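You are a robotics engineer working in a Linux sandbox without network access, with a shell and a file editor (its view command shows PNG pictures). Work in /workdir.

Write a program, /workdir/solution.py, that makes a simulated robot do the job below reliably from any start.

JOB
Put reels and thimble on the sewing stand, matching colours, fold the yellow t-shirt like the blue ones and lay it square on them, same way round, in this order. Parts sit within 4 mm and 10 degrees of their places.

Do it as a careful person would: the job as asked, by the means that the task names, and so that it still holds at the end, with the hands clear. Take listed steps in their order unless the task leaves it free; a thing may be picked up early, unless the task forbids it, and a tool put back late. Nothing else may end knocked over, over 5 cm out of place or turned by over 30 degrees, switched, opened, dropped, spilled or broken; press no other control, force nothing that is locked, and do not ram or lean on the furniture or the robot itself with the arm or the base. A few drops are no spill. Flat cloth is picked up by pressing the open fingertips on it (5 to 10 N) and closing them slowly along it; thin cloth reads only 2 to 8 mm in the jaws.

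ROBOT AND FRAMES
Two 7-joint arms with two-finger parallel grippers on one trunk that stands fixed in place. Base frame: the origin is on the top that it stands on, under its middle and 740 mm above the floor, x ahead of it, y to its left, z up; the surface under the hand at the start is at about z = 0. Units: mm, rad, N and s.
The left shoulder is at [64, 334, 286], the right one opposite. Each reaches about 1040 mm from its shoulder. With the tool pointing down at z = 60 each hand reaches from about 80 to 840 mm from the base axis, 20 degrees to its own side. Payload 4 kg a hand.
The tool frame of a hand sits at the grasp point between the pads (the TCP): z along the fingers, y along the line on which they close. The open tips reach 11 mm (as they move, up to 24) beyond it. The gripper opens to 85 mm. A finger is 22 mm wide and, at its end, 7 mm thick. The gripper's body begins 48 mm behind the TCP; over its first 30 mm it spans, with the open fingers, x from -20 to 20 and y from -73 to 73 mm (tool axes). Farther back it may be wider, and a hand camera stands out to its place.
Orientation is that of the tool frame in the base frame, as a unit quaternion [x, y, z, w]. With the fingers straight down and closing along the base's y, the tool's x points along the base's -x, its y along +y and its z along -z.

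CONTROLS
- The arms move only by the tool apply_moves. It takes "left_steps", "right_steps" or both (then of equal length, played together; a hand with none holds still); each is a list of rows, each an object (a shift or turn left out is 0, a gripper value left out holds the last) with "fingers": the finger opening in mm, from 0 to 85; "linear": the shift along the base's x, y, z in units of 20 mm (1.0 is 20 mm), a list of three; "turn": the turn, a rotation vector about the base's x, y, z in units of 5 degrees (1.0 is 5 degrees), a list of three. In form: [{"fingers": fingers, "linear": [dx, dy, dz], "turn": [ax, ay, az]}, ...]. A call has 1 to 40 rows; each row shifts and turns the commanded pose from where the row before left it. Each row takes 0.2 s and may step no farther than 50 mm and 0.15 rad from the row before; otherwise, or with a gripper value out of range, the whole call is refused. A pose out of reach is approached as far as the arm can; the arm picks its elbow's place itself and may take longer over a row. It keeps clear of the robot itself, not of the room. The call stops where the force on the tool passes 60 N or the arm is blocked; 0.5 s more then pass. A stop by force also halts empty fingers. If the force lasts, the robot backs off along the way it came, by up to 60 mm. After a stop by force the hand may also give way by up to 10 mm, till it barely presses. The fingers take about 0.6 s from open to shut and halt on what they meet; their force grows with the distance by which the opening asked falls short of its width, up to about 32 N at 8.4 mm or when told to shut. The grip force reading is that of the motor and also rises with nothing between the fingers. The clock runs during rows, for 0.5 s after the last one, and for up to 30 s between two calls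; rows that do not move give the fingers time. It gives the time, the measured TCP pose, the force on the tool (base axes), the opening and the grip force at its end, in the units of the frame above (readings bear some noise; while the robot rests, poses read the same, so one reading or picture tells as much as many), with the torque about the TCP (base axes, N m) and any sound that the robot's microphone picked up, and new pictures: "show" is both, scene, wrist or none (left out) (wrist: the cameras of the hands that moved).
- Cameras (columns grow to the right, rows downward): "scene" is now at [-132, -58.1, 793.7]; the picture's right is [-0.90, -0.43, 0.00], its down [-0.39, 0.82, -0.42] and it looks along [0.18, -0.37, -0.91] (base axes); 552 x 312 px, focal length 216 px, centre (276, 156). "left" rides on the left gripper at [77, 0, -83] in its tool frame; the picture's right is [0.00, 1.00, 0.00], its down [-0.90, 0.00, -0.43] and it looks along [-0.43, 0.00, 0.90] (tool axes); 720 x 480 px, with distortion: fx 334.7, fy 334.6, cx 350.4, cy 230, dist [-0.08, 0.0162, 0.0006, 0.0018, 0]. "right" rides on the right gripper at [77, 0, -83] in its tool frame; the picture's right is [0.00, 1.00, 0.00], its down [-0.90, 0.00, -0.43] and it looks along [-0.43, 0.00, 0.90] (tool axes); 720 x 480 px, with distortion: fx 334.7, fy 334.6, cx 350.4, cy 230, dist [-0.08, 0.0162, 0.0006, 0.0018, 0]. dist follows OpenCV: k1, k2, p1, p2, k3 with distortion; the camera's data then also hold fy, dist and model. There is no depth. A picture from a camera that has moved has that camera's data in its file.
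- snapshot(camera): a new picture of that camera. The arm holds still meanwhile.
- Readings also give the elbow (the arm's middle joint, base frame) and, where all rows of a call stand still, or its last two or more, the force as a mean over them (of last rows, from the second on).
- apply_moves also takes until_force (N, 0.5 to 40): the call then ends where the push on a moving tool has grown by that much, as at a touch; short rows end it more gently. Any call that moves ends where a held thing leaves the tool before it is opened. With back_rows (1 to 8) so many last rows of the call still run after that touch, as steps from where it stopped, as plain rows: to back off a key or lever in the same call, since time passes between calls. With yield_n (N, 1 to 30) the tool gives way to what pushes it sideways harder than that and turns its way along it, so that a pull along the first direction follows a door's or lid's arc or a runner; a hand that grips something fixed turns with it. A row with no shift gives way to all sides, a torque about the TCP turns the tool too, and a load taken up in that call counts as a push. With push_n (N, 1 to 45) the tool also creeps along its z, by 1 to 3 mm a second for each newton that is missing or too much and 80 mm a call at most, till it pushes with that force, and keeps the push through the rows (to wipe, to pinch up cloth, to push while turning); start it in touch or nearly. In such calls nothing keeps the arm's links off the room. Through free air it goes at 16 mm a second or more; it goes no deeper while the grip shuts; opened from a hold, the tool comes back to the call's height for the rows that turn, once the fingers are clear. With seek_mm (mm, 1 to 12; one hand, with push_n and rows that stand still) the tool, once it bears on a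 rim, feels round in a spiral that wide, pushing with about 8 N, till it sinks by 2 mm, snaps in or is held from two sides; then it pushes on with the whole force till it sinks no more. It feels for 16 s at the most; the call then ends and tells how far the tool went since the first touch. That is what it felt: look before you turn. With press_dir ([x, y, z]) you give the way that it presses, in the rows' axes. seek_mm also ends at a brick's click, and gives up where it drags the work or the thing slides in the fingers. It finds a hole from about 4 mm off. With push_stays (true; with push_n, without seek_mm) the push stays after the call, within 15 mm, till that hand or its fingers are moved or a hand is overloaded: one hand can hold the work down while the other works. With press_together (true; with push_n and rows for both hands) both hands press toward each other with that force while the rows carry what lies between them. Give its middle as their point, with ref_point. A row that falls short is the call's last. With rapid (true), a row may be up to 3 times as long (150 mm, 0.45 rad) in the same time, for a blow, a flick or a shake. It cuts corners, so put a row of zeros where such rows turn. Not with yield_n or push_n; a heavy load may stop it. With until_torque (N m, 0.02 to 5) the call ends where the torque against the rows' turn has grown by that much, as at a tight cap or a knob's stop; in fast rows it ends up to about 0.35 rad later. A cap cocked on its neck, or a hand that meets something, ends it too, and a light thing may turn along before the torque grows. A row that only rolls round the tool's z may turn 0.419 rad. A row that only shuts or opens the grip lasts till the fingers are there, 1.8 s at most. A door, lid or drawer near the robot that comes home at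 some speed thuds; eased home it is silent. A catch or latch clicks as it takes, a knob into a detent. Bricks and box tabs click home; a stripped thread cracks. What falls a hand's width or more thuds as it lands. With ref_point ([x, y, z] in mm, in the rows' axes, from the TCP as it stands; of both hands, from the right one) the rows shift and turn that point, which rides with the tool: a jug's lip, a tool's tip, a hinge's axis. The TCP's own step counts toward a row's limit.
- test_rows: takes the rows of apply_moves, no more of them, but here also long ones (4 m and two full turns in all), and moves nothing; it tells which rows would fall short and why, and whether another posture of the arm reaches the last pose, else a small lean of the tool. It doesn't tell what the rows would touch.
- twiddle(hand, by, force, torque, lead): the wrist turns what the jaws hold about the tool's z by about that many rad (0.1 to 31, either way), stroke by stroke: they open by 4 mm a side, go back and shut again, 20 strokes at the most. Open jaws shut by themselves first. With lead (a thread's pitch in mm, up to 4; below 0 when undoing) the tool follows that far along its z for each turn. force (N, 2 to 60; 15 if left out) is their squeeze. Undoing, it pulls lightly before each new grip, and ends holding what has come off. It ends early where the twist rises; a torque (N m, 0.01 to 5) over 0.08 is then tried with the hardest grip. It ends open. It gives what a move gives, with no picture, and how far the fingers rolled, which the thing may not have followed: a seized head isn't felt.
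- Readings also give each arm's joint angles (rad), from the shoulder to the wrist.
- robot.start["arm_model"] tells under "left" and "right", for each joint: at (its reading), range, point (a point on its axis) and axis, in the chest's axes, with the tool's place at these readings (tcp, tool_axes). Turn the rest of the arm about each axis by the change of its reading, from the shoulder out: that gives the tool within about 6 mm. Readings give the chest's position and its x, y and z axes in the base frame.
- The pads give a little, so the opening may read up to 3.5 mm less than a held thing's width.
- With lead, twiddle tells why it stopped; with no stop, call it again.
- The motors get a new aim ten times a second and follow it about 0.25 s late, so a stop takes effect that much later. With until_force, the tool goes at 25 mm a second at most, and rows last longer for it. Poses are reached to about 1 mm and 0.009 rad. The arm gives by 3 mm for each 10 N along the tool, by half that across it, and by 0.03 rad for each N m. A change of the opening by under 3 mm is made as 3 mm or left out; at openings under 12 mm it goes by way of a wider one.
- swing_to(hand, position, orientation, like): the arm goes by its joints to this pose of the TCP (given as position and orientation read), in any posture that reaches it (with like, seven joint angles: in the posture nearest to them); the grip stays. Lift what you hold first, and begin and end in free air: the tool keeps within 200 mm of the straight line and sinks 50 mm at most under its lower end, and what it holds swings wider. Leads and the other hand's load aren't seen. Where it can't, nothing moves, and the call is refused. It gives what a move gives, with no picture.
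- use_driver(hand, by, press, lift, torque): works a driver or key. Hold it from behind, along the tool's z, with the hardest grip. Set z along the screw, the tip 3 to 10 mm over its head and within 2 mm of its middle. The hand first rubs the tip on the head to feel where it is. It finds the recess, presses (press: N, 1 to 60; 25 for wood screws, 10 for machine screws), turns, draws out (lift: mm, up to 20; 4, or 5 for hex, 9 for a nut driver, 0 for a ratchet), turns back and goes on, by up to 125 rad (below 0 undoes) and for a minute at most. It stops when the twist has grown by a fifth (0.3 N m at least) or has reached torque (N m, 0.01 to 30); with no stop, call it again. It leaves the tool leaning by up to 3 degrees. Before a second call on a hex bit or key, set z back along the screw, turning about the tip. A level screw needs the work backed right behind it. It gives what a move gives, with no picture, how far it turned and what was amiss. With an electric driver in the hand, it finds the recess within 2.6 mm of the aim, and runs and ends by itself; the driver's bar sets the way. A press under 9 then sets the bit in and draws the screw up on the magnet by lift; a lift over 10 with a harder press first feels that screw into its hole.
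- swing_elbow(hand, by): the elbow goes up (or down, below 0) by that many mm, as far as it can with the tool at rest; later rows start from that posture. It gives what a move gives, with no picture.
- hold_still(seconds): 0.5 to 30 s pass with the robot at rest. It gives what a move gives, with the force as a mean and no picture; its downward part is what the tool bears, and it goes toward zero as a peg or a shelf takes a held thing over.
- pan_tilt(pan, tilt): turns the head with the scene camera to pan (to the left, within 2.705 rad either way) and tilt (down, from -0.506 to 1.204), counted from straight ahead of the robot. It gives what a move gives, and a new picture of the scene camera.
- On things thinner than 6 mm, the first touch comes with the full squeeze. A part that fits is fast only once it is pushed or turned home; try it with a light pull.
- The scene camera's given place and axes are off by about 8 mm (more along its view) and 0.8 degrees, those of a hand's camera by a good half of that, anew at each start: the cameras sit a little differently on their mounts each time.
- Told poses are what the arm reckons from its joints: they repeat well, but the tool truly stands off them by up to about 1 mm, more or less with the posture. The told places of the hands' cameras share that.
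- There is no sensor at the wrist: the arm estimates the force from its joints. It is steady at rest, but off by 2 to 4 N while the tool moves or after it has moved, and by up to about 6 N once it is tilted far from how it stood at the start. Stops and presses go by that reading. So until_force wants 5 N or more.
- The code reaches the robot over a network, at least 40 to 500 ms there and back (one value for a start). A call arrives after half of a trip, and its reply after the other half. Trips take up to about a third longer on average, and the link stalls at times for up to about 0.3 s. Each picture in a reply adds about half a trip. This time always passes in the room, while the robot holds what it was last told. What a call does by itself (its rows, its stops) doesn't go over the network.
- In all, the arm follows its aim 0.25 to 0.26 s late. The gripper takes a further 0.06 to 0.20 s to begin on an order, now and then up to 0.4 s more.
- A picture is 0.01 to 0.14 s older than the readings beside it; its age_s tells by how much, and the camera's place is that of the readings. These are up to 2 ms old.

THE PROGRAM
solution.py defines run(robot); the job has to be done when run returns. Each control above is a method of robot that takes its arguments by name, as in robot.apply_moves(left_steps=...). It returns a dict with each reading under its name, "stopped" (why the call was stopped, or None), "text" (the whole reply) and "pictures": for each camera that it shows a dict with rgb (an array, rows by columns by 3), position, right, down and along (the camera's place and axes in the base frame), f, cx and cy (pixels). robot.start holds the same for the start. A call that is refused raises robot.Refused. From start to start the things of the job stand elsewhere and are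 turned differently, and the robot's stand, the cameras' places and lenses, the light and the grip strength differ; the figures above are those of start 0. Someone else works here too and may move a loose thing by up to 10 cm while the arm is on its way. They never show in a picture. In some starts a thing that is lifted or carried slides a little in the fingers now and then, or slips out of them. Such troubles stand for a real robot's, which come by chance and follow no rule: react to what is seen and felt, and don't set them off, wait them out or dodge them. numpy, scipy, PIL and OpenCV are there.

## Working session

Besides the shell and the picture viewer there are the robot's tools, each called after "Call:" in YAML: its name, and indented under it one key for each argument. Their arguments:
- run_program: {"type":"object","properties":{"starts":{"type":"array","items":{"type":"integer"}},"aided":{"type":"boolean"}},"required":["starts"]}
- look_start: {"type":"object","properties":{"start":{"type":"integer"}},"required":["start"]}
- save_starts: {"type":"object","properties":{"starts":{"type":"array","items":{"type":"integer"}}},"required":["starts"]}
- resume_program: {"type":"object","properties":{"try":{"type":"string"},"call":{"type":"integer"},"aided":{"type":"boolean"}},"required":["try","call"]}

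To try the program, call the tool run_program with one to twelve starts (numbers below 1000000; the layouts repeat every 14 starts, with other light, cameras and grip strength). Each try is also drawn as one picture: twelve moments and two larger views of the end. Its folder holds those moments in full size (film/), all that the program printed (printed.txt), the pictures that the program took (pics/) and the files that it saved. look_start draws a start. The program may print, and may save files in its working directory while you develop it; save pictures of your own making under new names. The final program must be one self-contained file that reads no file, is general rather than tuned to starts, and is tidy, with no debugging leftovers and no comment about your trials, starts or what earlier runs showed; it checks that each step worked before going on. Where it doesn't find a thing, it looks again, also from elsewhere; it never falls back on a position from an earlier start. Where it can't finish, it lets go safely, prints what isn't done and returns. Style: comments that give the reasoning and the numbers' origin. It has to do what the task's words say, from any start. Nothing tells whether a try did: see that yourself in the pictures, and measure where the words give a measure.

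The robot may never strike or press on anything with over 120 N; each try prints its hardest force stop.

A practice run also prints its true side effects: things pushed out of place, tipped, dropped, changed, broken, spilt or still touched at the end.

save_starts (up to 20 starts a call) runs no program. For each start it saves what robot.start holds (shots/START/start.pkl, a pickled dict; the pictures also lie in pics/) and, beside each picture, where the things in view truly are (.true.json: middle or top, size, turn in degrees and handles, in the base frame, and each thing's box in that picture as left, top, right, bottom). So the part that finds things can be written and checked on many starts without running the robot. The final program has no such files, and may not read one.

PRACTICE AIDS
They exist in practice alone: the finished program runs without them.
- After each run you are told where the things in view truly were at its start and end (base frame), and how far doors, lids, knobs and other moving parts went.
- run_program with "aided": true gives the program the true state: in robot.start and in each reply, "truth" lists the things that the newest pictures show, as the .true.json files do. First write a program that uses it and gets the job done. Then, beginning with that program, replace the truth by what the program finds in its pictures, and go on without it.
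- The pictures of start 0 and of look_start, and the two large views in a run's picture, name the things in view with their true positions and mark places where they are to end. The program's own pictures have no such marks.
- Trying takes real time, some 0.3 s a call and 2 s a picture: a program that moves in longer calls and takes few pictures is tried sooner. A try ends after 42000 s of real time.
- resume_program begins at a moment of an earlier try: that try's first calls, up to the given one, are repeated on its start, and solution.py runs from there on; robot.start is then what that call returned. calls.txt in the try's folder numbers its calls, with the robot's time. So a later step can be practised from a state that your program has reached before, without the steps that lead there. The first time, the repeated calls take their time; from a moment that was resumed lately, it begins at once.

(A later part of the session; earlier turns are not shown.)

```bash
cd /workdir && cat src/i_shirt.py
```

```text
# ---------------------------------------------------------------- folding

PRM = dict(open=36, half=80, slack=2, mid=33, last=22, hem=218, pat=10, least=1.5)


class Folding:
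    """Spreads the yellow shirt, folds its hem under, and folds its sides under while laying it on the pile.

    Every stage is a pinch with both hands, a lift and a lay; what comes next is decided anew from pictures.
    """

    def __init__(self, scene):
        self.scene, self.body, self.pair = scene, scene.body, Pair(scene)
        self.brink = scene.table.edges[1, 0] + Table.RIM - 5   # where cloth begins to bend over the front edge
        self.spots, self.pile, self.home, self.lane = scene.cloth, None, None, None
        self.stale = 0      # grows with each stage and mishap since the shirt was last taken up as a heap

    # ---- looking

    def roughly(self, name):
        """Where the pile or the shirt is thought to be.  The note is used up: if it was wrong, the top is searched."""
        if name not in self.spots:
            self.scene.note_cloth(self.scene.survey())
        self.body.room.things.pop("shirt", None)
        if name not in self.spots:
            raise Trouble(f"the {name} is not to be seen")
        return at(self.spots.pop(name))

    def view_pile(self, spot, kind):
        z = PILE_HEIGHT + (14 if kind == YELLOW else -4)    # where the top shirt's rounded sides are widest
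        return Patch([self.scene.look_at(at(spot, z), 0.0, 430, aims=(0.27, 0.27))], spot, kind, z)

    def find_pile(self, kind=BLUE):
        """Measures the pile's pose from the outline of its top shirt."""
        spot = self.roughly("pile")
        for _ in range(2):
            patch = self.view_pile(spot, kind)
            pose, score = patch.matches(lambda poses, slack: patch.fit(FOLDED, poses, slack), 14 if kind == YELLOW else 4)[0]
            log('   PILE', pose * (1, 1, 57.3), round(score, 2))
            if score > 0.45 and norm(at(patch.middle - spot)) < 50:
                return self.note_pile(pose)
            spot = patch.middle
        raise Trouble("the pile's outline is not clear")

    def note_pile(self, pose):
        spots = placed(combinations((-62, 0, 62), (-25, -78, -132, -185), [0]), pose)
        self.pile, self.spots["pile"] = pose, spots.mean(0)
        self.body.room.things["pile"] = [(x, y, 38, PILE_HEIGHT + 3) for x, y, _ in spots]

    def look(self):
        for _ in range(3):
            spot = self.roughly("shirt")
            patch = Patch(self.scene.overlook(spot), spot, YELLOW, brink=self.brink)
            self.spots["shirt"] = patch.middle
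            if norm(patch.middle - spot) < 70:
                break
        hanging = patch.rim[patch.rim[:, 0] > self.brink + 8]
        if len(hanging) > 40:
            outside = self.scene.look_at(vec(self.brink + Plan.BEND, hanging[:, 1].mean(), -40), 0.85, 330, [0])
            patch = Patch(patch.views + [outside], spot, YELLOW, brink=self.brink)
        return patch

    # ---- the pile

    def push(self, goal, kind):
        """Slides the pile till its middle is near a goal.  Two fingertips on the lower shirt's side keep it square."""
        body = self.body
        for _ in range(5):
            middle, axes = placed((0, -FOLD_LENGTH / 2, 0), self.pile), turn(UP, self.pile[2]).T[:2]
            ways = axes @ (goal - middle)
            k = np.abs(ways).argmax()
            length, along = abs(ways[k]), np.sign(ways[k]) * axes[k]
            if length < 28:
                return
            # The fingers lean so that they stay clear of a shirt on top; their corners are 10 mm ahead then.
            touch = middle - ((FOLD_HALF, FOLD_LENGTH / 2)[k] + 12) * along
            keys = [Key(at(touch + d * along, z), leaning(bearing(along), 0.55), 85, (25, 2, 25), finger_reach(85), z > 20)
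                    for d, z in ((-30, 130), (-30, 9), (length, 9), (length - 30, 9), (length - 30, 130))]
            body.room.things.pop("pile", None)
            hand = min(HANDS, key=lambda h: sum(body.posture(h, key)[1] for key in keys))
            log('   PUSH', hand, round(length), along, [round(body.posture(hand, key)[1], 2) for key in keys])
            body.make_way(hand, keys)
            body.travel(hand, keys[0])
            self.spots["pile"] = middle + length * along
            try:
                body.move({hand: keys[1:]}, step=14)
            finally:
                self.find_pile(kind)
        raise Trouble("the pile does not slide as it should")

    def prepare(self):
        """Finds the pile.  One that lies beyond an arm's foot is out of the other arm's reach (88 cm, with the
        fingers leaning by 45 degrees at its far side), so for the time of the work it is slid to the front of that foot."""
        self.find_pile()
        if self.home is None:
            self.home = self.spots["pile"]
        near, far = sorted((at(arm.shoulder) for arm in self.body.arm.values()), key=lambda foot: norm(foot - self.home))
        if norm(far - self.home) > 880 or (abs(self.home[1]) > abs(near[1]) and self.home[0] < near[0] + 130):
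            self.push(near + (190, 205 * np.sign(near[1]), 0), BLUE)
        self.find_lane()

    # ---- spreading

    def find_lane(self):
        """The middle of a strip of the top, along y, on which either hand can trail the shirt."""
        poses = self.scene.table.spots(20, margin=60)
        strip = placed(combinations((-90, 0, 90), np.linspace(-230, 230, 7), [30]), poses)
        gaps = np.minimum(self.body.room.gap(strip), self.scene.table.inside(strip))
        reach = self.pair.awkward(laid_out([Line(0, 0, 0, 0, 220), Line(0, 0, 0, 0, 0), Line(0, 0, 500, 0, -180)], poses))
        self.lane = poses[np.argmin(reach + ((np.maximum(50 - gaps, 0) / 50) ** 2).sum(1))]

    def free(self, points):
        """Whether cloth can be pinched there: on the flat of the top, with room for the fingers."""
        gap = self.body.room.gap
        return (self.scene.table.inside(points) > -8) & (gap(points) > 28) & (gap(points + 90 * UP) > 50)

    def approach(self, spots, opening):
        """Brings a hand over the easiest of some (hand, spot); gives that hand and its grip."""
        body = self.body
        options = [(grip_cost(body, h, key) + 0.02 * norm(turn_between(body.axes(h), key.R)), h, key) for h, spot in spots
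                   for key in [Key(spot, leaning(yaw), opening, LEVEL, BITE) for yaw in YAWS[::4]]]
        _, hand, key = cheapest(options)
        body.make_way(hand, [key])
        body.travel(hand, key._replace(p=at(key.p, 160)))
        return hand, key

    def grab(self, patch):
        """Takes the shirt anywhere, feeling for it, and from there by a corner."""
        body, spots = self.body, patch.inner(0)[::7]
        room = np.minimum(patch.depth(spots), 30) + 0.3 * np.minimum(body.room.gap(spots), 130)
        spot = spots[np.argmax(room - 0.02 * norm(spots - self.lane) + np.minimum(self.scene.table.inside(spots), 0))]
        hand, key = self.approach([(h, at(spot, 50 if body.room.gap(spot) > 0 else 115)) for h in HANDS], 45)
        body.move({hand: key})
        body.shift({hand: -min(key.p[2], 75) * UP}, step=5, until_force=12)
        body.grip([hand], 0)
        if not self.pair.holds(hand):
            raise Trouble("the fingers shut on nothing")
        return self.trail(hand, 330)

    def trail(self, hand, length):
        """Lets the shirt hang from one hand and draws it along the lane; the other hand takes its far end."""
        body, other = self.body, OTHER[hand]

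        def keys(*rows, ahead=0):
            return [Key(at(self.lane + ahead * X + SIDE[hand] * along * Y, z), DOWN, fingers, LOOSE, BITE) for along, z, fingers in rows]

        self.spots["shirt"] = self.lane
        if body.position(hand)[2] < 200 and norm(at(body.position(hand) - self.lane) * (3, 1, 0)) > 330:
            body.move({hand: Key(at(body.position(hand), 260), None, None, LOOSE)})  # or it would sweep over other things
        body.move({hand: keys((40, max(length - 170, 240), None)), other: keys((-200, 240, None), ahead=25)})
        reply = body.move({hand: keys((-200, length + 30, None), (40, length - 110, None), (270, 170, None)),
                           other: keys((-450, 330, 85), (-300, 280, 85), (-120, 220, 85), ahead=50)}, show="wrist")
        points = Patch([self.scene.eyes.view(other, reply["pictures"][other])], self.lane, YELLOW).inner(0)
        away = norm(points - at(body.position(hand))) * ((points - body.position(hand))[:, 1] * SIDE[hand] < 0)
        end = at(points[away > away.max() - 8].mean(0))
        inward = unit(at(body.position(hand) - end))
        self.pair.pinch({other: Key(end + 5 * inward, leaning(bearing(inward) - SIDE[hand] * np.pi / 2), 30, LEVEL, BITE)})
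        return other

    def aloft(self, half):
        return Line(*self.lane[:2], 330, 0, half)

    def stretch(self):
        """Pulls the hands apart till the cloth between them is taut; gives its length."""
        self.body.shift({h: SIDE[h] * max(280 - self.pair.line().half, 1) * Y for h in HANDS}, step=4, until_force=6)
        log('   LENGTH', round(2 * self.pair.line().half))
        return 2 * self.pair.line().half

    def spread(self, hand):
        """From one corner, takes the farthest other one too and lays the shirt down between them.  That is mostly
        its diagonal, which shows collar and sleeves, or the line from cuff to cuff."""
        self.pair.yaws = dict.fromkeys(HANDS, 0.0)
        self.trail(hand, 500)
        self.body.move(self.pair.keys([self.aloft(self.pair.line().half - 5)]))
        self.stretch()
        self.draw_in(cuffs=False)

    def spread_from(self, spots):
        hand, key = self.approach(spots, 30)
        self.pair.pinch({hand: key})
        self.spread(hand)

    def draw_in(self, cuffs):
        """Lays the stretched shirt down toward the robot."""
        pair, options = self.pair, []
        # Where the top is narrow, a hem may hang over its edge; collar and sleeves must not, so the rest is heaped.
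        for height in (25, 68) if cuffs else (25, 68, 105):
            way = ((-380, 355), (-270, 230), (0, height), (0, min(height, 68)))
            path = [Line(0, y, z, -np.pi / 2, pair.line().half - 12) for y, z in way]
            sites = (pair.sites(path, [(-335, 160, 0), (-120, 160, 0), (-60, 215, 15), (10, 250, 25)], 0.9) if cuffs
                     else pair.sites(path, [(height - 310, 140, 15), (-60, 240, 10), (10, 250, 10)]))
            options += [(cost + height / 20, laid_out(path, site)) for cost, site in sites]
        best = (np.inf, None)
        for cost, lines in sorted(options, key=lambda option: option[0]):
            best = cheapest([best, (cost + self.body.effort(pair.keys(lines[:3]), best[0] - cost), lines)])
        lines = best[1]
        log('   SITE', vec(*[o[0] for o in options]), round(best[0], 1), lines[-2])
        self.spots["shirt"] = at(0.38 * lines[0] + 0.62 * lines[-1])
        pair.lay(pair.sweep(pair.line(), lines[0]), lines)

    def flatten(self, patch, pose, face):
        """Hung from its cuffs and drawn in, the shirt lies flat; front up, if its right cuff is in the right hand."""
        pair, fold = self.pair, None
        cuffs = {h: cuff for h in HANDS if (cuff := patch.cuff(pose, face * SIDE[h], self.free)) is not None}
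        if not cuffs:
            raise Trouble("neither sleeve lies free")
        log('   CUFFS', face, {h: np.int_(seen_from(p, pose))[:2].tolist() for h, p in cuffs.items()})
        take = line_through(*cuffs.values()) if len(cuffs) == 2 else None
        if take and take.half > 170 and abs(take.angle) < 2.2:
            cost, *fold = pair.plan([(vec(*take), np.array([self.aloft(take.half - 5)]))], patch.middle, 6 + 2 * self.stale, twist=0)
            log('   CHOSEN', round(cost, 1), round(take.angle, 2))
        if not fold:
            # The arms would have to cross.  Hung from one cuff, though, the shirt offers the other hand its other side.
            return self.spread_from(cuffs.items())
        pair.yaws = fold[0]
        pair.take(take, 30)
        self.body.move(pair.keys(pair.route(take, patch.middle, fold[2][0])))
        return self.draw_in(cuffs=True) if self.stretch() > 370 else self.spread("left")

    # ---- folding

    def fold(self, middle, opening, least, yaws, take, lines):
        self.pair.yaws = yaws
        self.pair.take(Line(*take), opening, least)
        self.spots["shirt"] = at(0.33 * lines[0] + 0.67 * lines[-1])
        self.pair.lay(self.pair.route(take, middle, lines[0]), lines)

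    def halve(self, pose, corners):
        """Lifts the flat shirt across its middle and lays it down with the hem half under the collar half."""
        order, hem = 1 if np.sin(pose[2]) < 0 else -1, PRM['hem']
        take = laid_out([line_through(*(corners + hem * Y)[::order])], pose)[0]
        path = [Line(0, y, z, order * np.pi / 2, take[4] - PRM['slack']) for y, z in ((hem + 44, hem + 14), (hem - 25, hem - 40), (0, 22))]
        middle, best = placed((0, hem, 0), pose), (np.inf,)
        for cost, site in sorted(self.pair.sites(path, [(-12, 160, 20), (60, 215, 10), (180, 175, 0), (hem, 100, 0)]), key=lambda option: option[0]):
            lines = laid_out(path, site)
            if abs(site[1]) < 160:
                # Wrists keep 30 cm from their shoulders; between the arms' feet they meet unless they lean ahead.
                lines[:, 5] = np.clip(1.1 - lines[:, 0] / 300, 0, 0.85)
            effort, *fold = self.pair.plan([(take, lines)], middle, best[0] - cost)
            if fold:
                neck = vec(*placed((0, FOLD_LENGTH, 0), site)[:2], site[2])
                after = self.plan_sides(neck, lambda x: -FOLD_LENGTH, best[0] - cost - effort)[0]
                best = cheapest([best, (cost + effort + after, fold)])
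                log('   OPTION', site * (1, 1, 57.3), vec(cost, effort, after))
        log('   CHOSEN', round(best[0], 1), vec(*best[1][0].values()), best[1][2][-1][[0, 1, 3]])
        self.fold(middle, PRM['mid'], 1.5, *best[1])

    def plan_sides(self, pose, bottom_at, bound=np.inf):
        """A plan to lift the halved shirt along the line of one side fold and lay it on the pile, both sides under."""
        half, folds = PRM['half'], []
        way = [(150, 360), (90, 272), (-28, 258), (-97, 187), (-40, 135), (20, 78), (60, 52), (half, PRM['last'])]
        for side, order in combinations((1, -1), (1, -1)):
            bottom = bottom_at(side * half)
            target = vec(*placed((0, -(bottom + FOLD_LENGTH) / 2 + 5, 0), self.pile)[:2], self.pile[2])

            def line(x, z):
                return line_through(*[vec(side * x, y, z) for y in (min(-34, 383 + 2 * bottom), bottom + 16)][::int(order)])

            lines = laid_out([line(x, PILE_HEIGHT + z) for x, z in way], target)
            lines[:-1, 4] -= 2
            folds.append((laid_out([line(half, 0)], pose)[0], lines))
        return self.pair.plan(folds, placed((0, -110, 0), pose), bound)

    def finish(self, patch, pose):
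        cost, *fold = self.plan_sides(pose, lambda x: patch.span(pose, [x])[1][0])
        log('   CHOSEN', round(cost, 1), vec(*fold[0].values()), fold[1][[0, 1, 3]], fold[2][-1][[0, 1, 3]])
        self.fold(placed((0, -110, 0), pose), PRM['open'], PRM['least'], *fold)

    # ---- the whole

    def neat(self):
        """Whether the shirt lies on the pile as asked."""
        patch = self.view_pile(placed((0, -FOLD_LENGTH / 2, 0), self.pile), YELLOW)
        self.spots["shirt"], flaws = patch.middle, patch.flaws(self.pile)
        log('   NEAT', {k: round(float(v), 2) for k, v in flaws.items()})
        return max(flaws.values()) < 1

    def advance(self):
        """Takes the shirt one stage on from how it lies; tells whether it is done."""
        if self.lane is None:
            self.prepare()
        patch = self.look()
        self.stale += 1
        if self.stale > 9 or patch.area < 55000:    # a heap; the halved shirt covers 75000 square mm
            self.stale = 0
            self.spread(self.grab(patch))
            return False
        if (pose := patch.halved()) is not None:
            self.find_pile()
            self.finish(patch, pose)
            self.stale = 9
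            return self.body.persist(self.neat)
        pose, face = patch.collar()
        if face >= 0 and (waist := patch.waist()):
            self.halve(*waist)
        elif face:
            self.flatten(patch, pose, face)
        else:
            self.spread_from([(h, patch.sleeve(self.free)) for h in HANDS])
        return False

    def put_down(self):
        """Lowers the shirt, if it hangs, onto the lane and lets go.  Only one hand keeps it, so it cannot be torn."""
        body = self.body
        keeps = sorted((h for h in HANDS if self.pair.holds(h) and body.position(h)[2] > 80), key=lambda h: h in body.jammed)[:1]
        with suppress(Trouble):
            body.grip([h for h in HANDS if h not in keeps], 30)
            if keeps:
                self.spots["shirt"] = self.lane
                body.persist(lambda: body.move({h: [Key(at(self.lane + SIDE[h] * 120 * Y, z), DOWN, None, LOOSE)
                                                    for z in (300, 70 if h in keeps else 300)] for h in HANDS}))
        with suppress(Trouble):
            self.pair.let_go(HANDS)

    def run(self):
        """Tells whether the shirt ends folded on the pile."""
        done = False
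        for _ in range(40):
            try:
                self.body.unjam()
                if done := self.advance():
                    break
            except Trouble as trouble:
                log('   TROUBLE', trouble)
                self.stale += 2
                self.put_down()
        if self.home is not None:
            self.body.persist(lambda: self.push(self.home, YELLOW if done else BLUE))
        return done
```

```bash
cd /workdir && grep -n "TROUBLE\|DOWN\|SEEK" runs/024_start19/log.txt | head -50; echo; awk '/TROUBLE/{c++} c<3' runs/024_start19/log.txt | cut -c1-230 | tail -60
```

```text
42:   DOWN [ 0.   0.4 -1.7]
57:   DOWN [ 0.1  0.3 -0.8]
71:   DOWN [-0.1  0.2 -0.1]
94:   TROUBLE the left hand did not get where it should
95:   TROUBLE there is no free way for the right hand
96:   TROUBLE there is no free way for the right hand
97:   TROUBLE there is no free way for the right hand
98:   TROUBLE there is no free way for the right hand
99:   TROUBLE there is no free way for the right hand
100:   TROUBLE there is no free way for the right hand
101:   TROUBLE there is no free way for the right hand
102:   TROUBLE there is no free way for the right hand
103:   TROUBLE there is no free way for the right hand
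104:   TROUBLE there is no free way for the right hand
105:   TROUBLE there is no free way for the right hand
106:   TROUBLE there is no free way for the right hand
107:   TROUBLE there is no free way for the right hand
108:   TROUBLE there is no free way for the right hand
109:   TROUBLE there is no free way for the right hand
110:   TROUBLE there is no free way for the right hand
111:   TROUBLE there is no free way for the right hand
112:   TROUBLE there is no free way for the right hand
113:   TROUBLE there is no free way for the right hand
114:   TROUBLE there is no free way for the right hand

#22 pick 3 t68 +1.2 r2 l:[212,-241,111] w25.9 F[0.5,2.3,-1.6] q[1.3,0.8,-0.1,1.2,0.1,1.1,-0.2]  
#23 seat 5 t69 +1.8 r2 l:[11,-151,110] w25.9 F[0.9,2.0,0.0] q[1.6,0.6,-0.1,1.7,0.0,0.9,-0.5]  
#24 pic v015_left_insert
#25 insert 2 t71 +1.4 r1 l:[12,-156,80] w25.9 F[1.6,1.4,-0.5] q[1.6,0.7,-0.1,1.7,0.0,0.8,-0.5]  
#26 insert 1 t72 +0.7 r1 l:[11,-154,81] w25.9 F[2.3,0.0,-1.3] q[1.6,0.7,-0.1,1.7,0.0,0.8,-0.5]  
#27 insert 11 t74 +2.8 r3 l:[11,-155,40] w25.9 F[0.2,0.3,4.8] q[1.6,0.8,-0.1,1.7,0.0,0.7,-0.5]  
   DOWN [ 0.   0.4 -1.7]
#28 let_go 2 t76 +1.8 r1 l:[11,-155,40] w40.0 F[0.8,-1.1,-0.7] q[1.6,0.8,-0.1,1.7,0.0,0.7,-0.5]  
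#29 let_go 4 t77 +1.3 r1 l:[11,-154,138] w40.0 F[1.6,-0.4,-1.5] q[1.6,0.6,-0.1,1.6,0.0,0.9,-0.5]  
#30 make_way 1 t81 +3.7 r2 r:[508,-374,380] w85.1 F[0.7,0.0,1.0] q[-0.1,0.3,0.0,1.2,-0.0,1.6,0.0]  
#31 look_from 6 t83 +2.0 r2 l:[211,-146,72] w50.0 F[1.6,1.2,-1.2] q[1.2,0.7,-0.1,1.6,0.1,0.8,-0.2]  
#31 pic v016_left_look_from
#32 pick 1 t84 +0.9 r1 l:[208,-147,71] w50.0 F[2.3,1.1,-1.6] q[1.2,0.7,-0.1,1.6,0.1,0.8,-0.2]  
#33 pick 10 t86 +2.5 r2 l:[208,-147,25] w50.0 F[1.7,0.6,-1.3] q[1.2,0.8,-0.1,1.7,0.1,0.7,-0.2]  
#34 pick 1 t88 +1.2 r1 l:[208,-147,25] w27.8 F[2.0,0.8,-1.4] q[1.2,0.8,-0.1,1.7,0.1,0.7,-0.2]  
#35 pick 3 t89 +1.3 r1 l:[208,-147,109] w27.8 F[0.3,0.6,-0.7] q[1.2,0.7,-0.1,1.6,0.1,0.9,-0.1]  
#36 seat 3 t90 +1.2 r1 l:[96,-163,110] w27.8 F[1.9,2.2,0.7] q[1.5,0.7,-0.1,1.6,0.1,0.9,-0.4]  
#37 pic v017_left_insert
#38 insert 2 t92 +1.3 r1 l:[97,-162,83] w27.8 F[0.5,1.0,-0.6] q[1.4,0.7,-0.1,1.7,0.1,0.8,-0.4]  
#39 insert 1 t92 +0.8 r1 l:[96,-162,82] w27.8 F[1.1,1.8,-0.5] q[1.4,0.7,-0.1,1.7,0.1,0.8,-0.4]  
#40 insert 11 t95 +2.8 r3 l:[96,-162,41] w27.8 F[-0.4,1.2,1.8] q[1.5,0.8,-0.1,1.7,0.1,0.7,-0.4]  
   DOWN [ 0.1  0.3 -0.8]
#41 let_go 2 t97 +1.5 r2 l:[96,-162,39] w40.7 F[0.6,0.7,-0.2] q[1.5,0.8,-0.1,1.7,0.1,0.7,-0.4]  
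#42 let_go 5 t98 +1.6 r1 l:[96,-162,141] w40.7 F[1.8,1.4,-0.8] q[1.4,0.6,-0.1,1.6,0.1,0.9,-0.4]  
#43 look_from 7 t102 +4.3 r3 l:[330,-48,71] w50.7 F[-0.7,1.5,0.0] q[1.0,0.7,0.0,1.8,-0.0,0.7,-0.1]  
#43 pic v018_left_look_from
#44 pick 1 t103 +0.9 r1 l:[330,-49,70] w50.7 F[1.6,0.3,-1.2] q[1.0,0.7,0.0,1.8,-0.0,0.7,-0.1]  
#45 pick 9 t106 +2.4 r2 l:[330,-49,26] w50.7 F[2.5,0.1,1.3] q[1.0,0.8,0.0,1.8,-0.0,0.6,-0.1]  
#46 pick 1 t107 +1.6 r2 l:[330,-49,26] w25.9 F[2.5,0.3,1.2] q[1.0,0.7,0.0,1.8,-0.0,0.6,-0.1]  
#47 pick 3 t109 +1.3 r2 l:[330,-49,110] w25.9 F[0.6,-0.7,0.6] q[1.0,0.6,0.0,1.7,-0.0,0.8,-0.1]  
#48 seat 7 t111 +2.1 r3 l:[58,-116,110] w25.9 F[0.6,0.7,-1.4] q[1.5,0.6,-0.2,1.8,0.1,0.8,-0.1]  
#49 pic v019_left_insert
#50 insert 2 t112 +1.6 r2 l:[58,-114,84] w25.9 F[1.6,0.7,-2.6] q[1.5,0.6,-0.2,1.8,0.1,0.7,-0.1]  
#51 insert 1 t113 +0.7 r1 l:[58,-114,84] w25.9 F[1.5,-0.8,-2.7] q[1.5,0.6,-0.2,1.8,0.1,0.7,-0.1]  
#52 insert 11 t116 +2.8 r3 l:[58,-115,42] w25.9 F[2.8,1.0,1.8] q[1.5,0.7,-0.2,1.8,0.2,0.6,-0.1]  
   DOWN [-0.1  0.2 -0.1]
#53 let_go 2 t117 +1.4 r1 l:[58,-115,42] w40.0 F[0.9,1.2,-0.4] q[1.5,0.7,-0.2,1.8,0.2,0.6,-0.1]  
#54 let_go 4 t119 +1.5 r1 l:[58,-114,140] w40.0 F[0.3,-0.2,-2.0] q[1.4,0.5,-0.2,1.8,0.1,0.9,-0.1]  
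#55 make_way 1 t123 +4.4 r3 r:[508,-374,380] w85.1 F[0.3,-0.3,1.2] q[-0.1,0.3,0.0,1.2,-0.0,1.6,0.0]  
#56 look_from 8 t126 +2.3 r2 l:[295,-302,71] w50.0 F[1.8,1.0,-0.3] q[1.2,1.1,-0.1,0.8,0.1,1.3,-0.1]  
#56 pic v020_left_look_from
#57 pick 1 t126 +0.9 r1 l:[292,-302,71] w50.0 F[-0.2,-0.6,-0.1] q[1.2,1.1,-0.1,0.8,0.1,1.2,-0.1]  
#58 pick 10 t129 +2.5 r2 l:[293,-303,26] w50.0 F[0.8,0.5,0.2] q[1.2,1.2,-0.1,0.8,0.1,1.2,-0.1]  
#59 pick 1 t130 +1.2 r1 l:[293,-303,26] w27.4 F[0.9,0.5,0.0] q[1.2,1.2,-0.1,0.8,0.1,1.2,-0.1]  
#60 pick 3 t131 +1.2 r2 l:[292,-302,109] w27.4 F[1.3,0.4,-1.7] q[1.2,1.1,-0.1,0.7,0.1,1.3,-0.1]  
#61 seat 10 t134 +3.1 r4 l:[217,-287,263] w27.4 F[-1.5,-0.4,0.8] q[0.7,0.7,-0.7,1.5,-0.1,0.7,1.0]  
#62 raise_elbow:swing_elbow 0 t136 +1.5 r2 l:[217,-287,263] w27.4 F[-0.4,-0.5,-0.3] q[0.8,0.6,-0.4,1.5,-0.4,0.7,1.2]  ['left hand out of reach, approached as far as the arm can: row 1']
#63 seat 10 t139 +2.8 r3 l:[159,-275,380] w27.4 F[-1.6,2.1,-1.2] q[0.5,0.6,-0.9,1.5,-0.5,0.7,2.1]  
#64 raise_elbow:swing_elbow 0 t141 +2.1 r2 l:[159,-275,380] w27.4 F[0.8,0.7,-1.0] q[0.9,0.4,-0.2,1.5,-1.0,0.9,2.4]  ['left hand out of reach, approached as far as the arm can: row 1']
#65 seat 9 t142 +1.7 r2 l:[93,-230,215] w27.4 F[0.0,0.2,-1.5] q[1.3,0.5,-0.1,1.5,-0.4,0.9,2.2]  ['left hand out of reach, approached as far as the arm can: row 6 (row 6: the arm would meet the other arm; short by 17.0 mm and 0.07 
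#66 seat 9 t145 +2.8 r3 l:[146,-266,351] w27.4 F[-0.6,1.0,-0.8] q[0.9,0.4,-0.3,1.6,-0.8,0.9,2.3]  
#67 seat 8 t147 +1.6 r2 l:[91,-228,212] w27.4 F[2.8,1.5,-2.0] q[1.3,0.5,-0.1,1.6,-0.3,0.8,2.1]  ['left hand out of reach, approached as far as the arm can: row 5 (row 5: the arm would meet the other arm; short by 13.0 mm and 0.052
#68 unjam 2 t148 +0.8 r1 l:[90,-228,213] w27.4 F[2.9,1.9,-3.2] q[1.3,0.5,-0.1,1.6,-0.3,0.8,2.1]  ['left hand out of reach, approached as far as the arm can: row 1 (row 1: the arm would meet the other arm; short by 34.0 mm and 0.0 
#69 unjam:swing_to 0 t155 +6.9 r8 l:[508,375,381] w26.3 F[0.9,-0.8,-1.1] q[-0.1,0.3,0.0,1.2,-0.0,1.6,0.0]  
#70 set_down 19 t159 +4.7 r6 l:[294,-303,48] w26.3 F[-0.3,1.5,-1.6] q[1.1,1.2,-0.3,0.8,0.3,1.2,-0.2]  
#71 set_down 6 t161 +1.8 r2 l:[293,-304,26] w25.9 F[1.5,0.7,1.7] q[1.1,1.2,-0.3,0.8,0.3,1.2,-0.2]  
#72 let_go 2 t162 +1.4 r1 l:[294,-303,26] w50.0 F[0.3,-1.9,-0.8] q[1.1,1.2,-0.3,0.8,0.3,1.2,-0.2]  
#73 let_go 5 t164 +1.7 r1 l:[294,-304,140] w50.0 F[1.7,1.7,-0.6] q[1.1,1.1,-0.3,0.7,0.3,1.4,-0.2]  
   TROUBLE the left hand did not get where it should
   TROUBLE there is no free way for the right hand
```

```bash
cd /workdir && grep -n "PILE\|TROUBLE\|STAGE\|CHOSEN" runs/024_start4/log.txt | cut -c1-200 | head -40; cat exp/r1.py
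```

```text
27:   TROUBLE stopped in row 3 (right hand): the held thing left the tool; the commanded pose is now the measured one
128:   PILE [165.7   5.9  73.9] 0.6
153:   STAGE halve
161:   CHOSEN 13.6 [-1.6  1.6] [ 496.5 -314.5    0.2]
170:   STAGE finish
177:   PILE [149.3 -22.4  81.3] 0.44
180:   PILE [148.4 -23.2  81.9] 0.43
181:   TROUBLE the pile's outline is not clear
187:   STAGE halve
195:   CHOSEN 5.3 [-1.6  1.6] [ 496.5 -344.5    0. ]
203:   STAGE finish
216:   PILE [148.1 -23.5  82.3] 0.43
219:   PILE [149.1 -23.   81.5] 0.43
220:   TROUBLE the pile's outline is not clear
227:   STAGE halve
235:   CHOSEN 5.1 [-1.6  1.6] [ 481.5 -314.5    0.2]
243:   STAGE finish
256:   PILE [148.4 -22.5  81.5] 0.43
259:   PILE [148.2 -22.5  80.9] 0.43
260:   TROUBLE the pile's outline is not clear
266:   STAGE halve
275:   CHOSEN 7.6 [-1.6  1.6] [ 496.5 -359.5   -0.2]
283:   STAGE finish
295:   PILE [147.4 -22.9  81.7] 0.44
299:   PILE [148.6 -22.3  81.2] 0.44
300:   TROUBLE the pile's outline is not clear
306:   STAGE halve
314:   CHOSEN 15.0 [-1.6 -1.6] [ 481.5 -314.5    0.2]
323:   STAGE finish
337:   PILE [148.4 -22.8  81.5] 0.44
340:   PILE [148.3 -23.8  81.9] 0.43
341:   TROUBLE the pile's outline is not clear

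# rehearsal of the cloth moves without cloth
def run(robot):
    LIMIT[0] = 1500; robot = Spy(robot); n = int(os.getcwd().split('start')[-1]); rng = np.random.default_rng(n); out = []
    globals()['PEEK'] = lambda t: None
    try:
        sc = Scene(robot); globals()['EYES'] = sc.eyes; b = sc.body
        sew = Sewing(sc, b.persist(sc.explore)); out.append(sew.run()); b.room.things["stand"] = [(*sew.stand.middle[:2], 72, 80)]
        F = Folding(sc); b.persist(F.prepare)
        def away(hand, length):
            spots = sc.table.spots(20); sh = at(b.arm[hand].shoulder)
            free = np.minimum(np.minimum(b.room.gap(spots), sc.table.inside(spots) + 30), 130)
            p = spots[np.argmax(free - np.maximum(np.abs(norm(spots - sh) - 450) - 130, 0) - np.maximum(spots[:, 0] + 60, 0) - np.maximum(-130 - spots[:, 0], 0) - 999 * (spots[:, 1] * SIDE[hand] < 330) * (sc.table.inside(sh + 350 * SIDE[hand] * Y) > 0))]
            b.move({hand: Key(at(b.position(hand), 380), None, None, LOOSE)})
            if p[1] * SIDE[hand] < 330: p = vec(sc.table.edges[1, 0] + 250, sh[1], 0)
            b.travel(hand, Key(at(p, 380), tool_axes(-UP, unit(p - sh)), None, LOOSE)); b.grip([hand], 85); b.travel(hand, b.rest(hand))
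        F.trail = away; b.persist(lambda: F.grab(F.look())); out.append(round(time.time() - T0))
        F.pair.holds = lambda h: True; PRM['least'] = -9; fold = F.fold; F.fold = lambda m, o, l, *a: fold(m, o, -9, *a)
        LAY = []; lay = F.pair.lay; F.pair.lay = lambda r, L: (LAY.append(L), lay(r, L))
        class P2:
            span = lambda s, pose, x: ([-7], [-208])
        for k in range(9):
            stage = 'd'
            try:
                b.unjam(); sc.overlook(F.lane); F.pair.yaws = dict.fromkeys(HANDS, 0.0)
                if k == 0:
                    b.move(F.pair.keys([F.aloft(235)])); F.draw_in(True); L0 = LAY[-1]
                L = L0; u = unit(at(L[-1] - L[0])); pose = vec(*(at(L[-1]) - (330 - 0.8 * (L[-2][2] - 25)) * u)[:2], bearing(u) - np.pi / 2) + rng.normal(size=3) * (12, 15, .08)
                stage = 'h'; log('   STAGE halve'); sc.overlook(placed((0, 180, 0), pose)); F.halve(pose, np.array([(-138, 0, 0), (138, 0, 0)], float))
                L = LAY[-1]; u = unit(at(L[0] - L[-1])); pose = vec(*(at(L[-1]) + 198 * u)[:2], bearing(u) - np.pi / 2) + rng.normal(size=3) * (5, 8, .04)
                stage = 'f'; log('   STAGE finish'); sc.overlook(F.spots['shirt']); F.find_pile(); F.finish(P2(), pose); out.append('ok')
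            except Trouble as e:
                log('   TROUBLE', e); out.append(f'{stage}#{SPY.n}!' + str(e)[:60])
                with suppress(Trouble): F.pair.let_go(HANDS)
            if time.time() - T0 > 1150: break
        b.persist(lambda: F.push(F.home, BLUE)); out.append(np.int_(F.spots['pile'] - F.home))
    except TimeUp: out.append('TimeUp')
    except Exception: out.append(traceback.format_exc()[-500:])
    print(round(SPY.t), round(time.time() - T0), *out)
```

```bash
cd /workdir && sed -n 1,24p runs/024_start19/log.txt | cut -c1-260; grep -n "#65\|#67\|#55\|#30 " runs/024_start19/log.txt | cut -c1-600; echo ------; sed -n 120,182p runs/024_start4/log.txt | cut -c1-260
```

```text
#1 explore:pan_tilt  t2 +2.2 r2  
#1 pic v001_scene_explore
#2 explore:pan_tilt  t5 +2.6 r2  
#2 pic v002_scene_explore
#3 explore:pan_tilt  t7 +1.8 r1  
#3 pic v003_scene_explore
#4 raise_elbow:swing_elbow 0 t9 +2.4 r1 r:[387,-382,331] w85.1 F[0.1,0.0,0.5] q[1.7,-0.2,1.6,1.8,0.3,1.4,3.0]  ['right hand out of reach, approached as far as the arm can: row 1']
#5 unjam 2 t10 +0.9 r1 r:[420,-428,383] w85.1 F[-0.1,0.7,0.6] q[1.8,-0.5,1.5,1.5,0.5,1.7,2.9]  
#6 unjam:swing_to 0 t19 +9.0 r6 r:[508,-375,379] w85.1 F[-0.4,0.7,0.7] q[-0.1,0.3,0.0,1.2,-0.0,1.6,0.0]  
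#7 explore:pan_tilt  t21 +1.8 r2  
#7 pic v004_scene_explore
#8 explore:pan_tilt  t23 +2.6 r2  
#8 pic v005_scene_explore
#9 explore:pan_tilt  t25 +1.9 r2  
#9 pic v006_scene_explore
#10 survey 13 t29 +3.4 r2 l:[415,145,389] w85.1 F[0.1,-0.5,-1.1] q[0.3,0.3,-0.1,1.3,-0.1,1.7,1.6] r:[446,-329,394] w85.1 F[0.5,0.1,1.6] q[-0.0,0.3,0.0,1.3,-0.0,1.7,-0.0]  
#11 survey 13 t32 +3.2 r2 l:[371,246,406] w85.1 F[0.7,-0.2,-0.4] q[0.2,0.2,0.1,1.3,-0.2,1.9,0.9] r:[385,-284,408] w85.1 F[2.2,0.2,0.2] q[0.0,0.2,-0.0,1.3,-0.1,1.9,-0.1]  
#12 survey 12 t35 +3.0 r3 l:[331,340,422] w85.1 F[0.0,0.9,-0.5] q[-0.0,0.2,0.3,1.4,-0.2,2.0,0.2] r:[329,-242,422] w85.1 F[-0.2,-0.3,0.0] q[0.1,0.2,-0.1,1.4,-0.2,2.0,-0.2]  
#12 pic v007_right_survey
#12 pic v008_left_survey
#13 survey 7 t38 +3.2 r3 l:[330,632,419] w85.1 F[0.9,0.3,0.1] q[-0.4,0.4,0.5,1.1,0.0,1.8,0.9] r:[330,50,420] w85.1 F[0.9,0.0,1.0] q[0.7,0.5,-0.2,0.9,-0.1,1.9,-1.0]  
#13 pic v009_right_survey
#13 pic v010_left_survey
#14 look_from 7 t43 +4.6 r4 r:[203,-3,187] w85.1 F[0.3,0.5,1.8] q[0.9,0.3,-0.3,2.0,0.0,0.9,-1.2]  
45:#30 make_way 1 t81 +3.7 r2 r:[508,-374,380] w85.1 F[0.7,0.0,1.0] q[-0.1,0.3,0.0,1.2,-0.0,1.6,0.0]  
74:#55 make_way 1 t123 +4.4 r3 r:[508,-374,380] w85.1 F[0.3,-0.3,1.2] q[-0.1,0.3,0.0,1.2,-0.0,1.6,0.0]  
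85:#65 seat 9 t142 +1.7 r2 l:[93,-230,215] w27.4 F[0.0,0.2,-1.5] q[1.3,0.5,-0.1,1.5,-0.4,0.9,2.2]  ['left hand out of reach, approached as far as the arm can: row 6 (row 6: the arm would meet the other arm; short by 17.0 mm and 0.07 rad)']
87:#67 seat 8 t147 +1.6 r2 l:[91,-228,212] w27.4 F[2.8,1.5,-2.0] q[1.3,0.5,-0.1,1.6,-0.3,0.8,2.1]  ['left hand out of reach, approached as far as the arm can: row 5 (row 5: the arm would meet the other arm; short by 13.0 mm and 0.052 rad)']
------
   DOWN [1.2 0.2 0.7]
#94 let_go 2 t206 +1.8 r2 r:[260,-585,71] w31.1 F[0.5,0.9,2.2] q[-0.9,0.5,0.0,2.2,-0.0,0.4,0.2]  
#95 let_go 3 t207 +1.3 r1 r:[260,-584,141] w31.1 F[1.3,0.6,-0.3] q[-0.9,0.3,0.1,2.2,-0.0,0.7,0.2]  
#96 look_from 7 t210 +2.4 r2 r:[266,-599,170] w85.1 F[1.0,1.1,0.5] q[-1.3,0.3,-0.2,2.1,-0.2,0.8,1.3]  
#96 pic v027_right_look_from
#97 make_way 5 t212 +2.3 r2 l:[508,376,380] w85.1 F[0.3,-0.4,0.9] q[0.2,0.3,0.5,1.2,-0.2,1.6,0.2]  
#98 look_from 18 t218 +5.6 r5 r:[227,12,368] w85.1 F[0.9,0.7,0.4] q[1.2,0.2,-0.1,1.4,0.3,1.6,-2.1]  
#98 pic v028_right_look_from
   PILE [165.7   5.9  73.9] 0.6
#99 overlook 14 t224 +6.0 r5 l:[324,-186,381] w85.1 F[0.1,-0.3,0.9] q[1.2,0.7,0.2,0.6,-0.1,1.9,-1.0] r:[325,-464,381] w85.1 F[0.1,0.0,0.1] q[-0.2,0.2,0.3,1.4,-0.1,1.9,0.6]  
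#99 pic v029_right_overlook
#99 pic v030_left_overlook
#100 make_way 10 t227 +3.4 r2 l:[491,197,381] w85.1 F[1.3,-0.7,1.5] q[0.5,0.3,0.3,1.2,-0.1,1.6,0.1]  
#101 approach 6 t229 +1.9 r2 r:[327,-309,176] w45.1 F[0.8,-0.2,2.0] q[0.2,0.2,0.1,2.1,-0.0,1.0,-0.0]  
#102 grab 3 t231 +2.2 r11 r:[325,-312,67] w45.1 F[0.9,0.3,2.2] q[0.1,0.4,0.1,2.4,-0.1,0.4,0.1]  
#103 grab 11 t234 +3.0 r42 r:[324,-311,26] w45.5 F[0.5,-0.2,6.0] q[0.1,0.5,0.0,2.4,-0.1,0.2,0.1] stopped in row 11 (right hand): TOUCH 
#104 grab 1 t236 +2.4 r52 r:[324,-312,28] w7.0 F[1.6,0.5,11.1] q[0.1,0.5,0.0,2.4,-0.1,0.2,0.1]  
#105 away 8 t239 +2.7 r58 r:[325,-311,376] w7.0 F[0.9,-0.7,-0.9] q[0.2,0.2,0.1,1.5,-0.0,1.9,0.0]  
#106 away 11 t243 +4.0 r99 r:[235,-705,380] w6.7 F[1.3,0.5,0.4] q[-0.7,0.2,0.7,1.4,-0.2,1.5,0.2]  
#107 away 10 t246 +2.7 r42 r:[-113,-870,380] w6.7 F[1.3,0.0,0.8] q[-1.4,0.3,0.9,1.6,-0.8,1.0,0.7]  
#108 away 1 t248 +2.3 r21 r:[-114,-870,380] w84.7 F[0.8,-0.5,1.5] q[-1.4,0.3,0.9,1.6,-0.8,1.0,0.7]  
#109 raise_elbow:swing_elbow 0 t250 +1.8 r5 r:[-114,-870,380] w84.7 F[1.2,-1.3,2.1] q[-1.6,0.2,0.6,1.6,-0.7,0.9,0.6]  ['right hand out of reach, approached as far as the arm can: row 1']
#110 away 12 t253 +3.2 r2 r:[162,-650,381] w84.7 F[0.0,0.8,1.5] q[-1.1,0.0,0.3,1.6,-0.2,1.5,0.4]  
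#111 away 11 t256 +2.9 r2 r:[508,-375,381] w84.7 F[0.2,0.1,1.7] q[-0.3,0.4,-0.4,1.2,0.1,1.6,-0.1]  
#112 overlook 9 t260 +3.6 r3 l:[474,-163,381] w85.1 F[0.1,-1.1,0.2] q[0.9,0.8,0.2,0.4,-0.2,1.8,-0.8] r:[474,-446,381] w84.7 F[2.0,2.4,1.8] q[-0.5,0.3,-0.4,1.3,0.1,1.6,0.2]  
#112 pic v031_right_overlook
#112 pic v032_left_overlook
#113 run 3 t262 +2.1 r1 l:[391,-69,347] w85.1 F[0.1,0.4,1.2] q[1.0,0.5,0.3,1.1,-0.1,1.6,-0.8] r:[391,-539,347] w84.7 F[2.0,0.4,2.1] q[-0.8,0.2,-0.3,1.5,0.1,1.5,0.5]  
   SITE [ 9.1  8.   7.1  3.5  9.1  4.8  4.7 11.2  9.8  9.   4.6  9.1  6.   6.8] 3.5 [ 121.5 -329.5   25.     0.   222.8    0.     0. ]
#114 lay 4 t265 +3.3 r2 l:[502,-106,372] w85.1 F[-0.8,-0.1,1.7] q[0.8,0.8,0.3,0.4,-0.2,1.9,-0.7] r:[502,-553,372] w84.7 F[0.6,1.0,0.4] q[-0.6,0.5,-0.3,1.1,0.1,1.6,0.4]  
#115 lay 20 t270 +4.9 r4 l:[120,-108,43] w85.5 F[-0.9,-1.0,4.4] q[1.6,0.7,0.2,1.9,-0.2,0.6,-1.3] r:[121,-555,41] w84.7 F[1.4,1.2,1.0] q[-1.5,0.5,-0.2,2.4,0.2,0.4,1.1]  
#116 let_go 1 t272 +1.5 r2 l:[121,-107,42] w30.7 F[-0.7,-1.0,3.4] q[1.6,0.7,0.2,1.9,-0.2,0.6,-1.3] r:[121,-555,41] w29.6 F[1.0,1.6,1.6] q[-1.5,0.5,-0.2,2.4,0.2,0.4,1.1]  
#117 let_go 3 t273 +1.3 r2 l:[121,-107,122] w30.3 F[0.3,-0.2,0.5] q[1.6,0.5,0.2,1.8,-0.2,0.8,-1.3] r:[122,-562,122] w29.6 F[2.4,0.8,0.4] q[-1.6,0.3,-0.3,2.3,0.1,0.7,1.2]  
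   STAGE halve
#118 overlook 8 t276 +2.7 r3 l:[347,-216,381] w84.7 F[0.1,0.2,1.2] q[1.1,0.8,0.3,0.4,-0.2,1.9,-1.0] r:[348,-495,381] w84.7 F[0.5,0.6,-0.7] q[-0.9,0.3,-0.5,1.4,0.1,1.8,0.4]  
#118 pic v033_right_overlook
#118 pic v034_left_overlook
   OPTION [ 496.5 -344.5   90. ] [0.9 9.9 2.9]
   OPTION [ 496.5 -314.5  103.4] [1.1 9.6 2.9]
   OPTION [ 496.5 -359.5   76.6] [1.5 9.9 2.2]
   OPTION [ 466.5 -299.5  116.7] [2.3 9.6 1.7]
   CHOSEN 13.6 [-1.6  1.6] [ 496.5 -314.5    0.2]
#119 take 17 t298 +22.1 r13 l:[207,-213,217] w32.9 F[0.5,-0.8,0.5] q[1.3,0.7,0.0,1.2,-0.0,1.3,0.1] r:[250,-513,216] w32.9 F[2.0,0.3,0.9] q[-1.4,0.3,-0.8,1.9,0.2,1.3,2.2]  
#120 raise_elbow:swing_elbow 0 t299 +1.5 r1 r:[250,-513,216] w32.9 F[2.9,0.9,0.4] q[-1.3,0.3,-0.6,1.9,0.1,1.2,2.3]  ['right hand out of reach, approached as far as the arm can: row 1']
#121 pinch 5 t301 +1.7 r1 l:[210,-224,57] w32.9 F[0.9,-0.7,2.2] q[1.3,0.9,0.0,1.3,-0.0,0.9,0.1] r:[247,-500,56] w32.9 F[1.3,0.1,1.8] q[-1.1,0.5,-0.4,2.4,0.4,0.4,2.1]  
#122 pinch 12 t305 +3.8 r3 l:[210,-224,34] w0.0 F[0.3,-0.4,-0.5] q[1.3,0.9,0.0,1.4,0.0,0.9,0.1] r:[246,-499,36] w0.0 F[2.0,1.3,0.7] q[-1.1,0.5,-0.4,2.4,0.5,0.3,2.0]  
#123 lay 8 t307 +2.6 r2 l:[210,-242,248] w0.0 F[0.9,0.3,0.8] q[1.3,0.7,0.0,1.0,-0.0,1.4,0.1] r:[277,-512,248] w0.0 F[1.6,-0.5,0.8] q[-1.2,0.3,-0.6,1.8,0.1,1.4,2.4]  
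#124 lay 13 t311 +3.4 r3 l:[466,-182,39] w0.0 F[-0.6,-0.4,1.8] q[0.9,1.1,0.0,1.0,-0.0,1.1,0.5] r:[528,-446,39] w0.0 F[0.0,1.5,2.0] q[-0.5,0.8,-0.4,1.7,0.4,0.7,1.7]  
#125 let_go 1 t312 +1.4 r1 l:[466,-181,39] w30.0 F[-0.6,-0.1,1.6] q[0.9,1.1,0.0,1.0,-0.0,1.1,0.5] r:[528,-446,39] w30.0 F[0.2,1.2,2.1] q[-0.5,0.8,-0.4,1.7,0.4,0.7,1.7]  
#126 let_go 3 t313 +1.4 r1 l:[466,-181,119] w30.0 F[0.6,0.6,0.9] q[0.9,1.0,0.0,0.9,-0.0,1.3,0.5] r:[528,-447,119] w30.0 F[0.5,-0.2,1.1] q[-0.5,0.7,-0.5,1.6,0.4,0.9,1.7]  
   STAGE finish
#127 overlook 14 t317 +3.6 r3 l:[494,-195,381] w85.1 F[-0.2,0.6,0.5] q[0.9,0.8,0.2,0.4,-0.2,1.7,-0.8] r:[494,-475,381] w85.1 F[0.4,1.5,0.4] q[-0.4,0.3,-0.1,1.2,0.0,1.6,0.3]  
#127 pic v035_right_overlook
#127 pic v036_left_overlook
#128 make_way 13 t322 +4.6 r3 l:[508,374,379] w85.1 F[-0.5,-0.3,0.8] q[0.2,0.3,0.5,1.2,-0.1,1.6,0.1]  
#129 look_from 13 t326 +4.4 r3 r:[231,13,368] w85.1 F[0.0,0.3,0.9] q[1.5,0.2,0.3,1.4,0.2,1.6,-2.0]  
#129 pic v037_right_look_from
   PILE [149.3 -22.4  81.3] 0.44
#130 look_from 1 t329 +2.8 r2 r:[218,14,368] w85.1 F[2.6,0.2,0.9] q[1.6,0.2,0.3,1.4,0.2,1.6,-2.0]  
#130 pic v038_right_look_from
   PILE [148.4 -23.2  81.9] 0.43
   TROUBLE the pile's outline is not clear
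#131 let_go 1 t332 +3.3 r2 l:[508,376,380] w30.3 F[-0.3,-0.7,0.6] q[0.2,0.3,0.5,1.2,-0.2,1.6,0.1] r:[218,14,368] w29.6 F[2.5,0.1,0.9] q[1.6,0.2,0.3,1.4,0.2,1.6,-2.0]  
```

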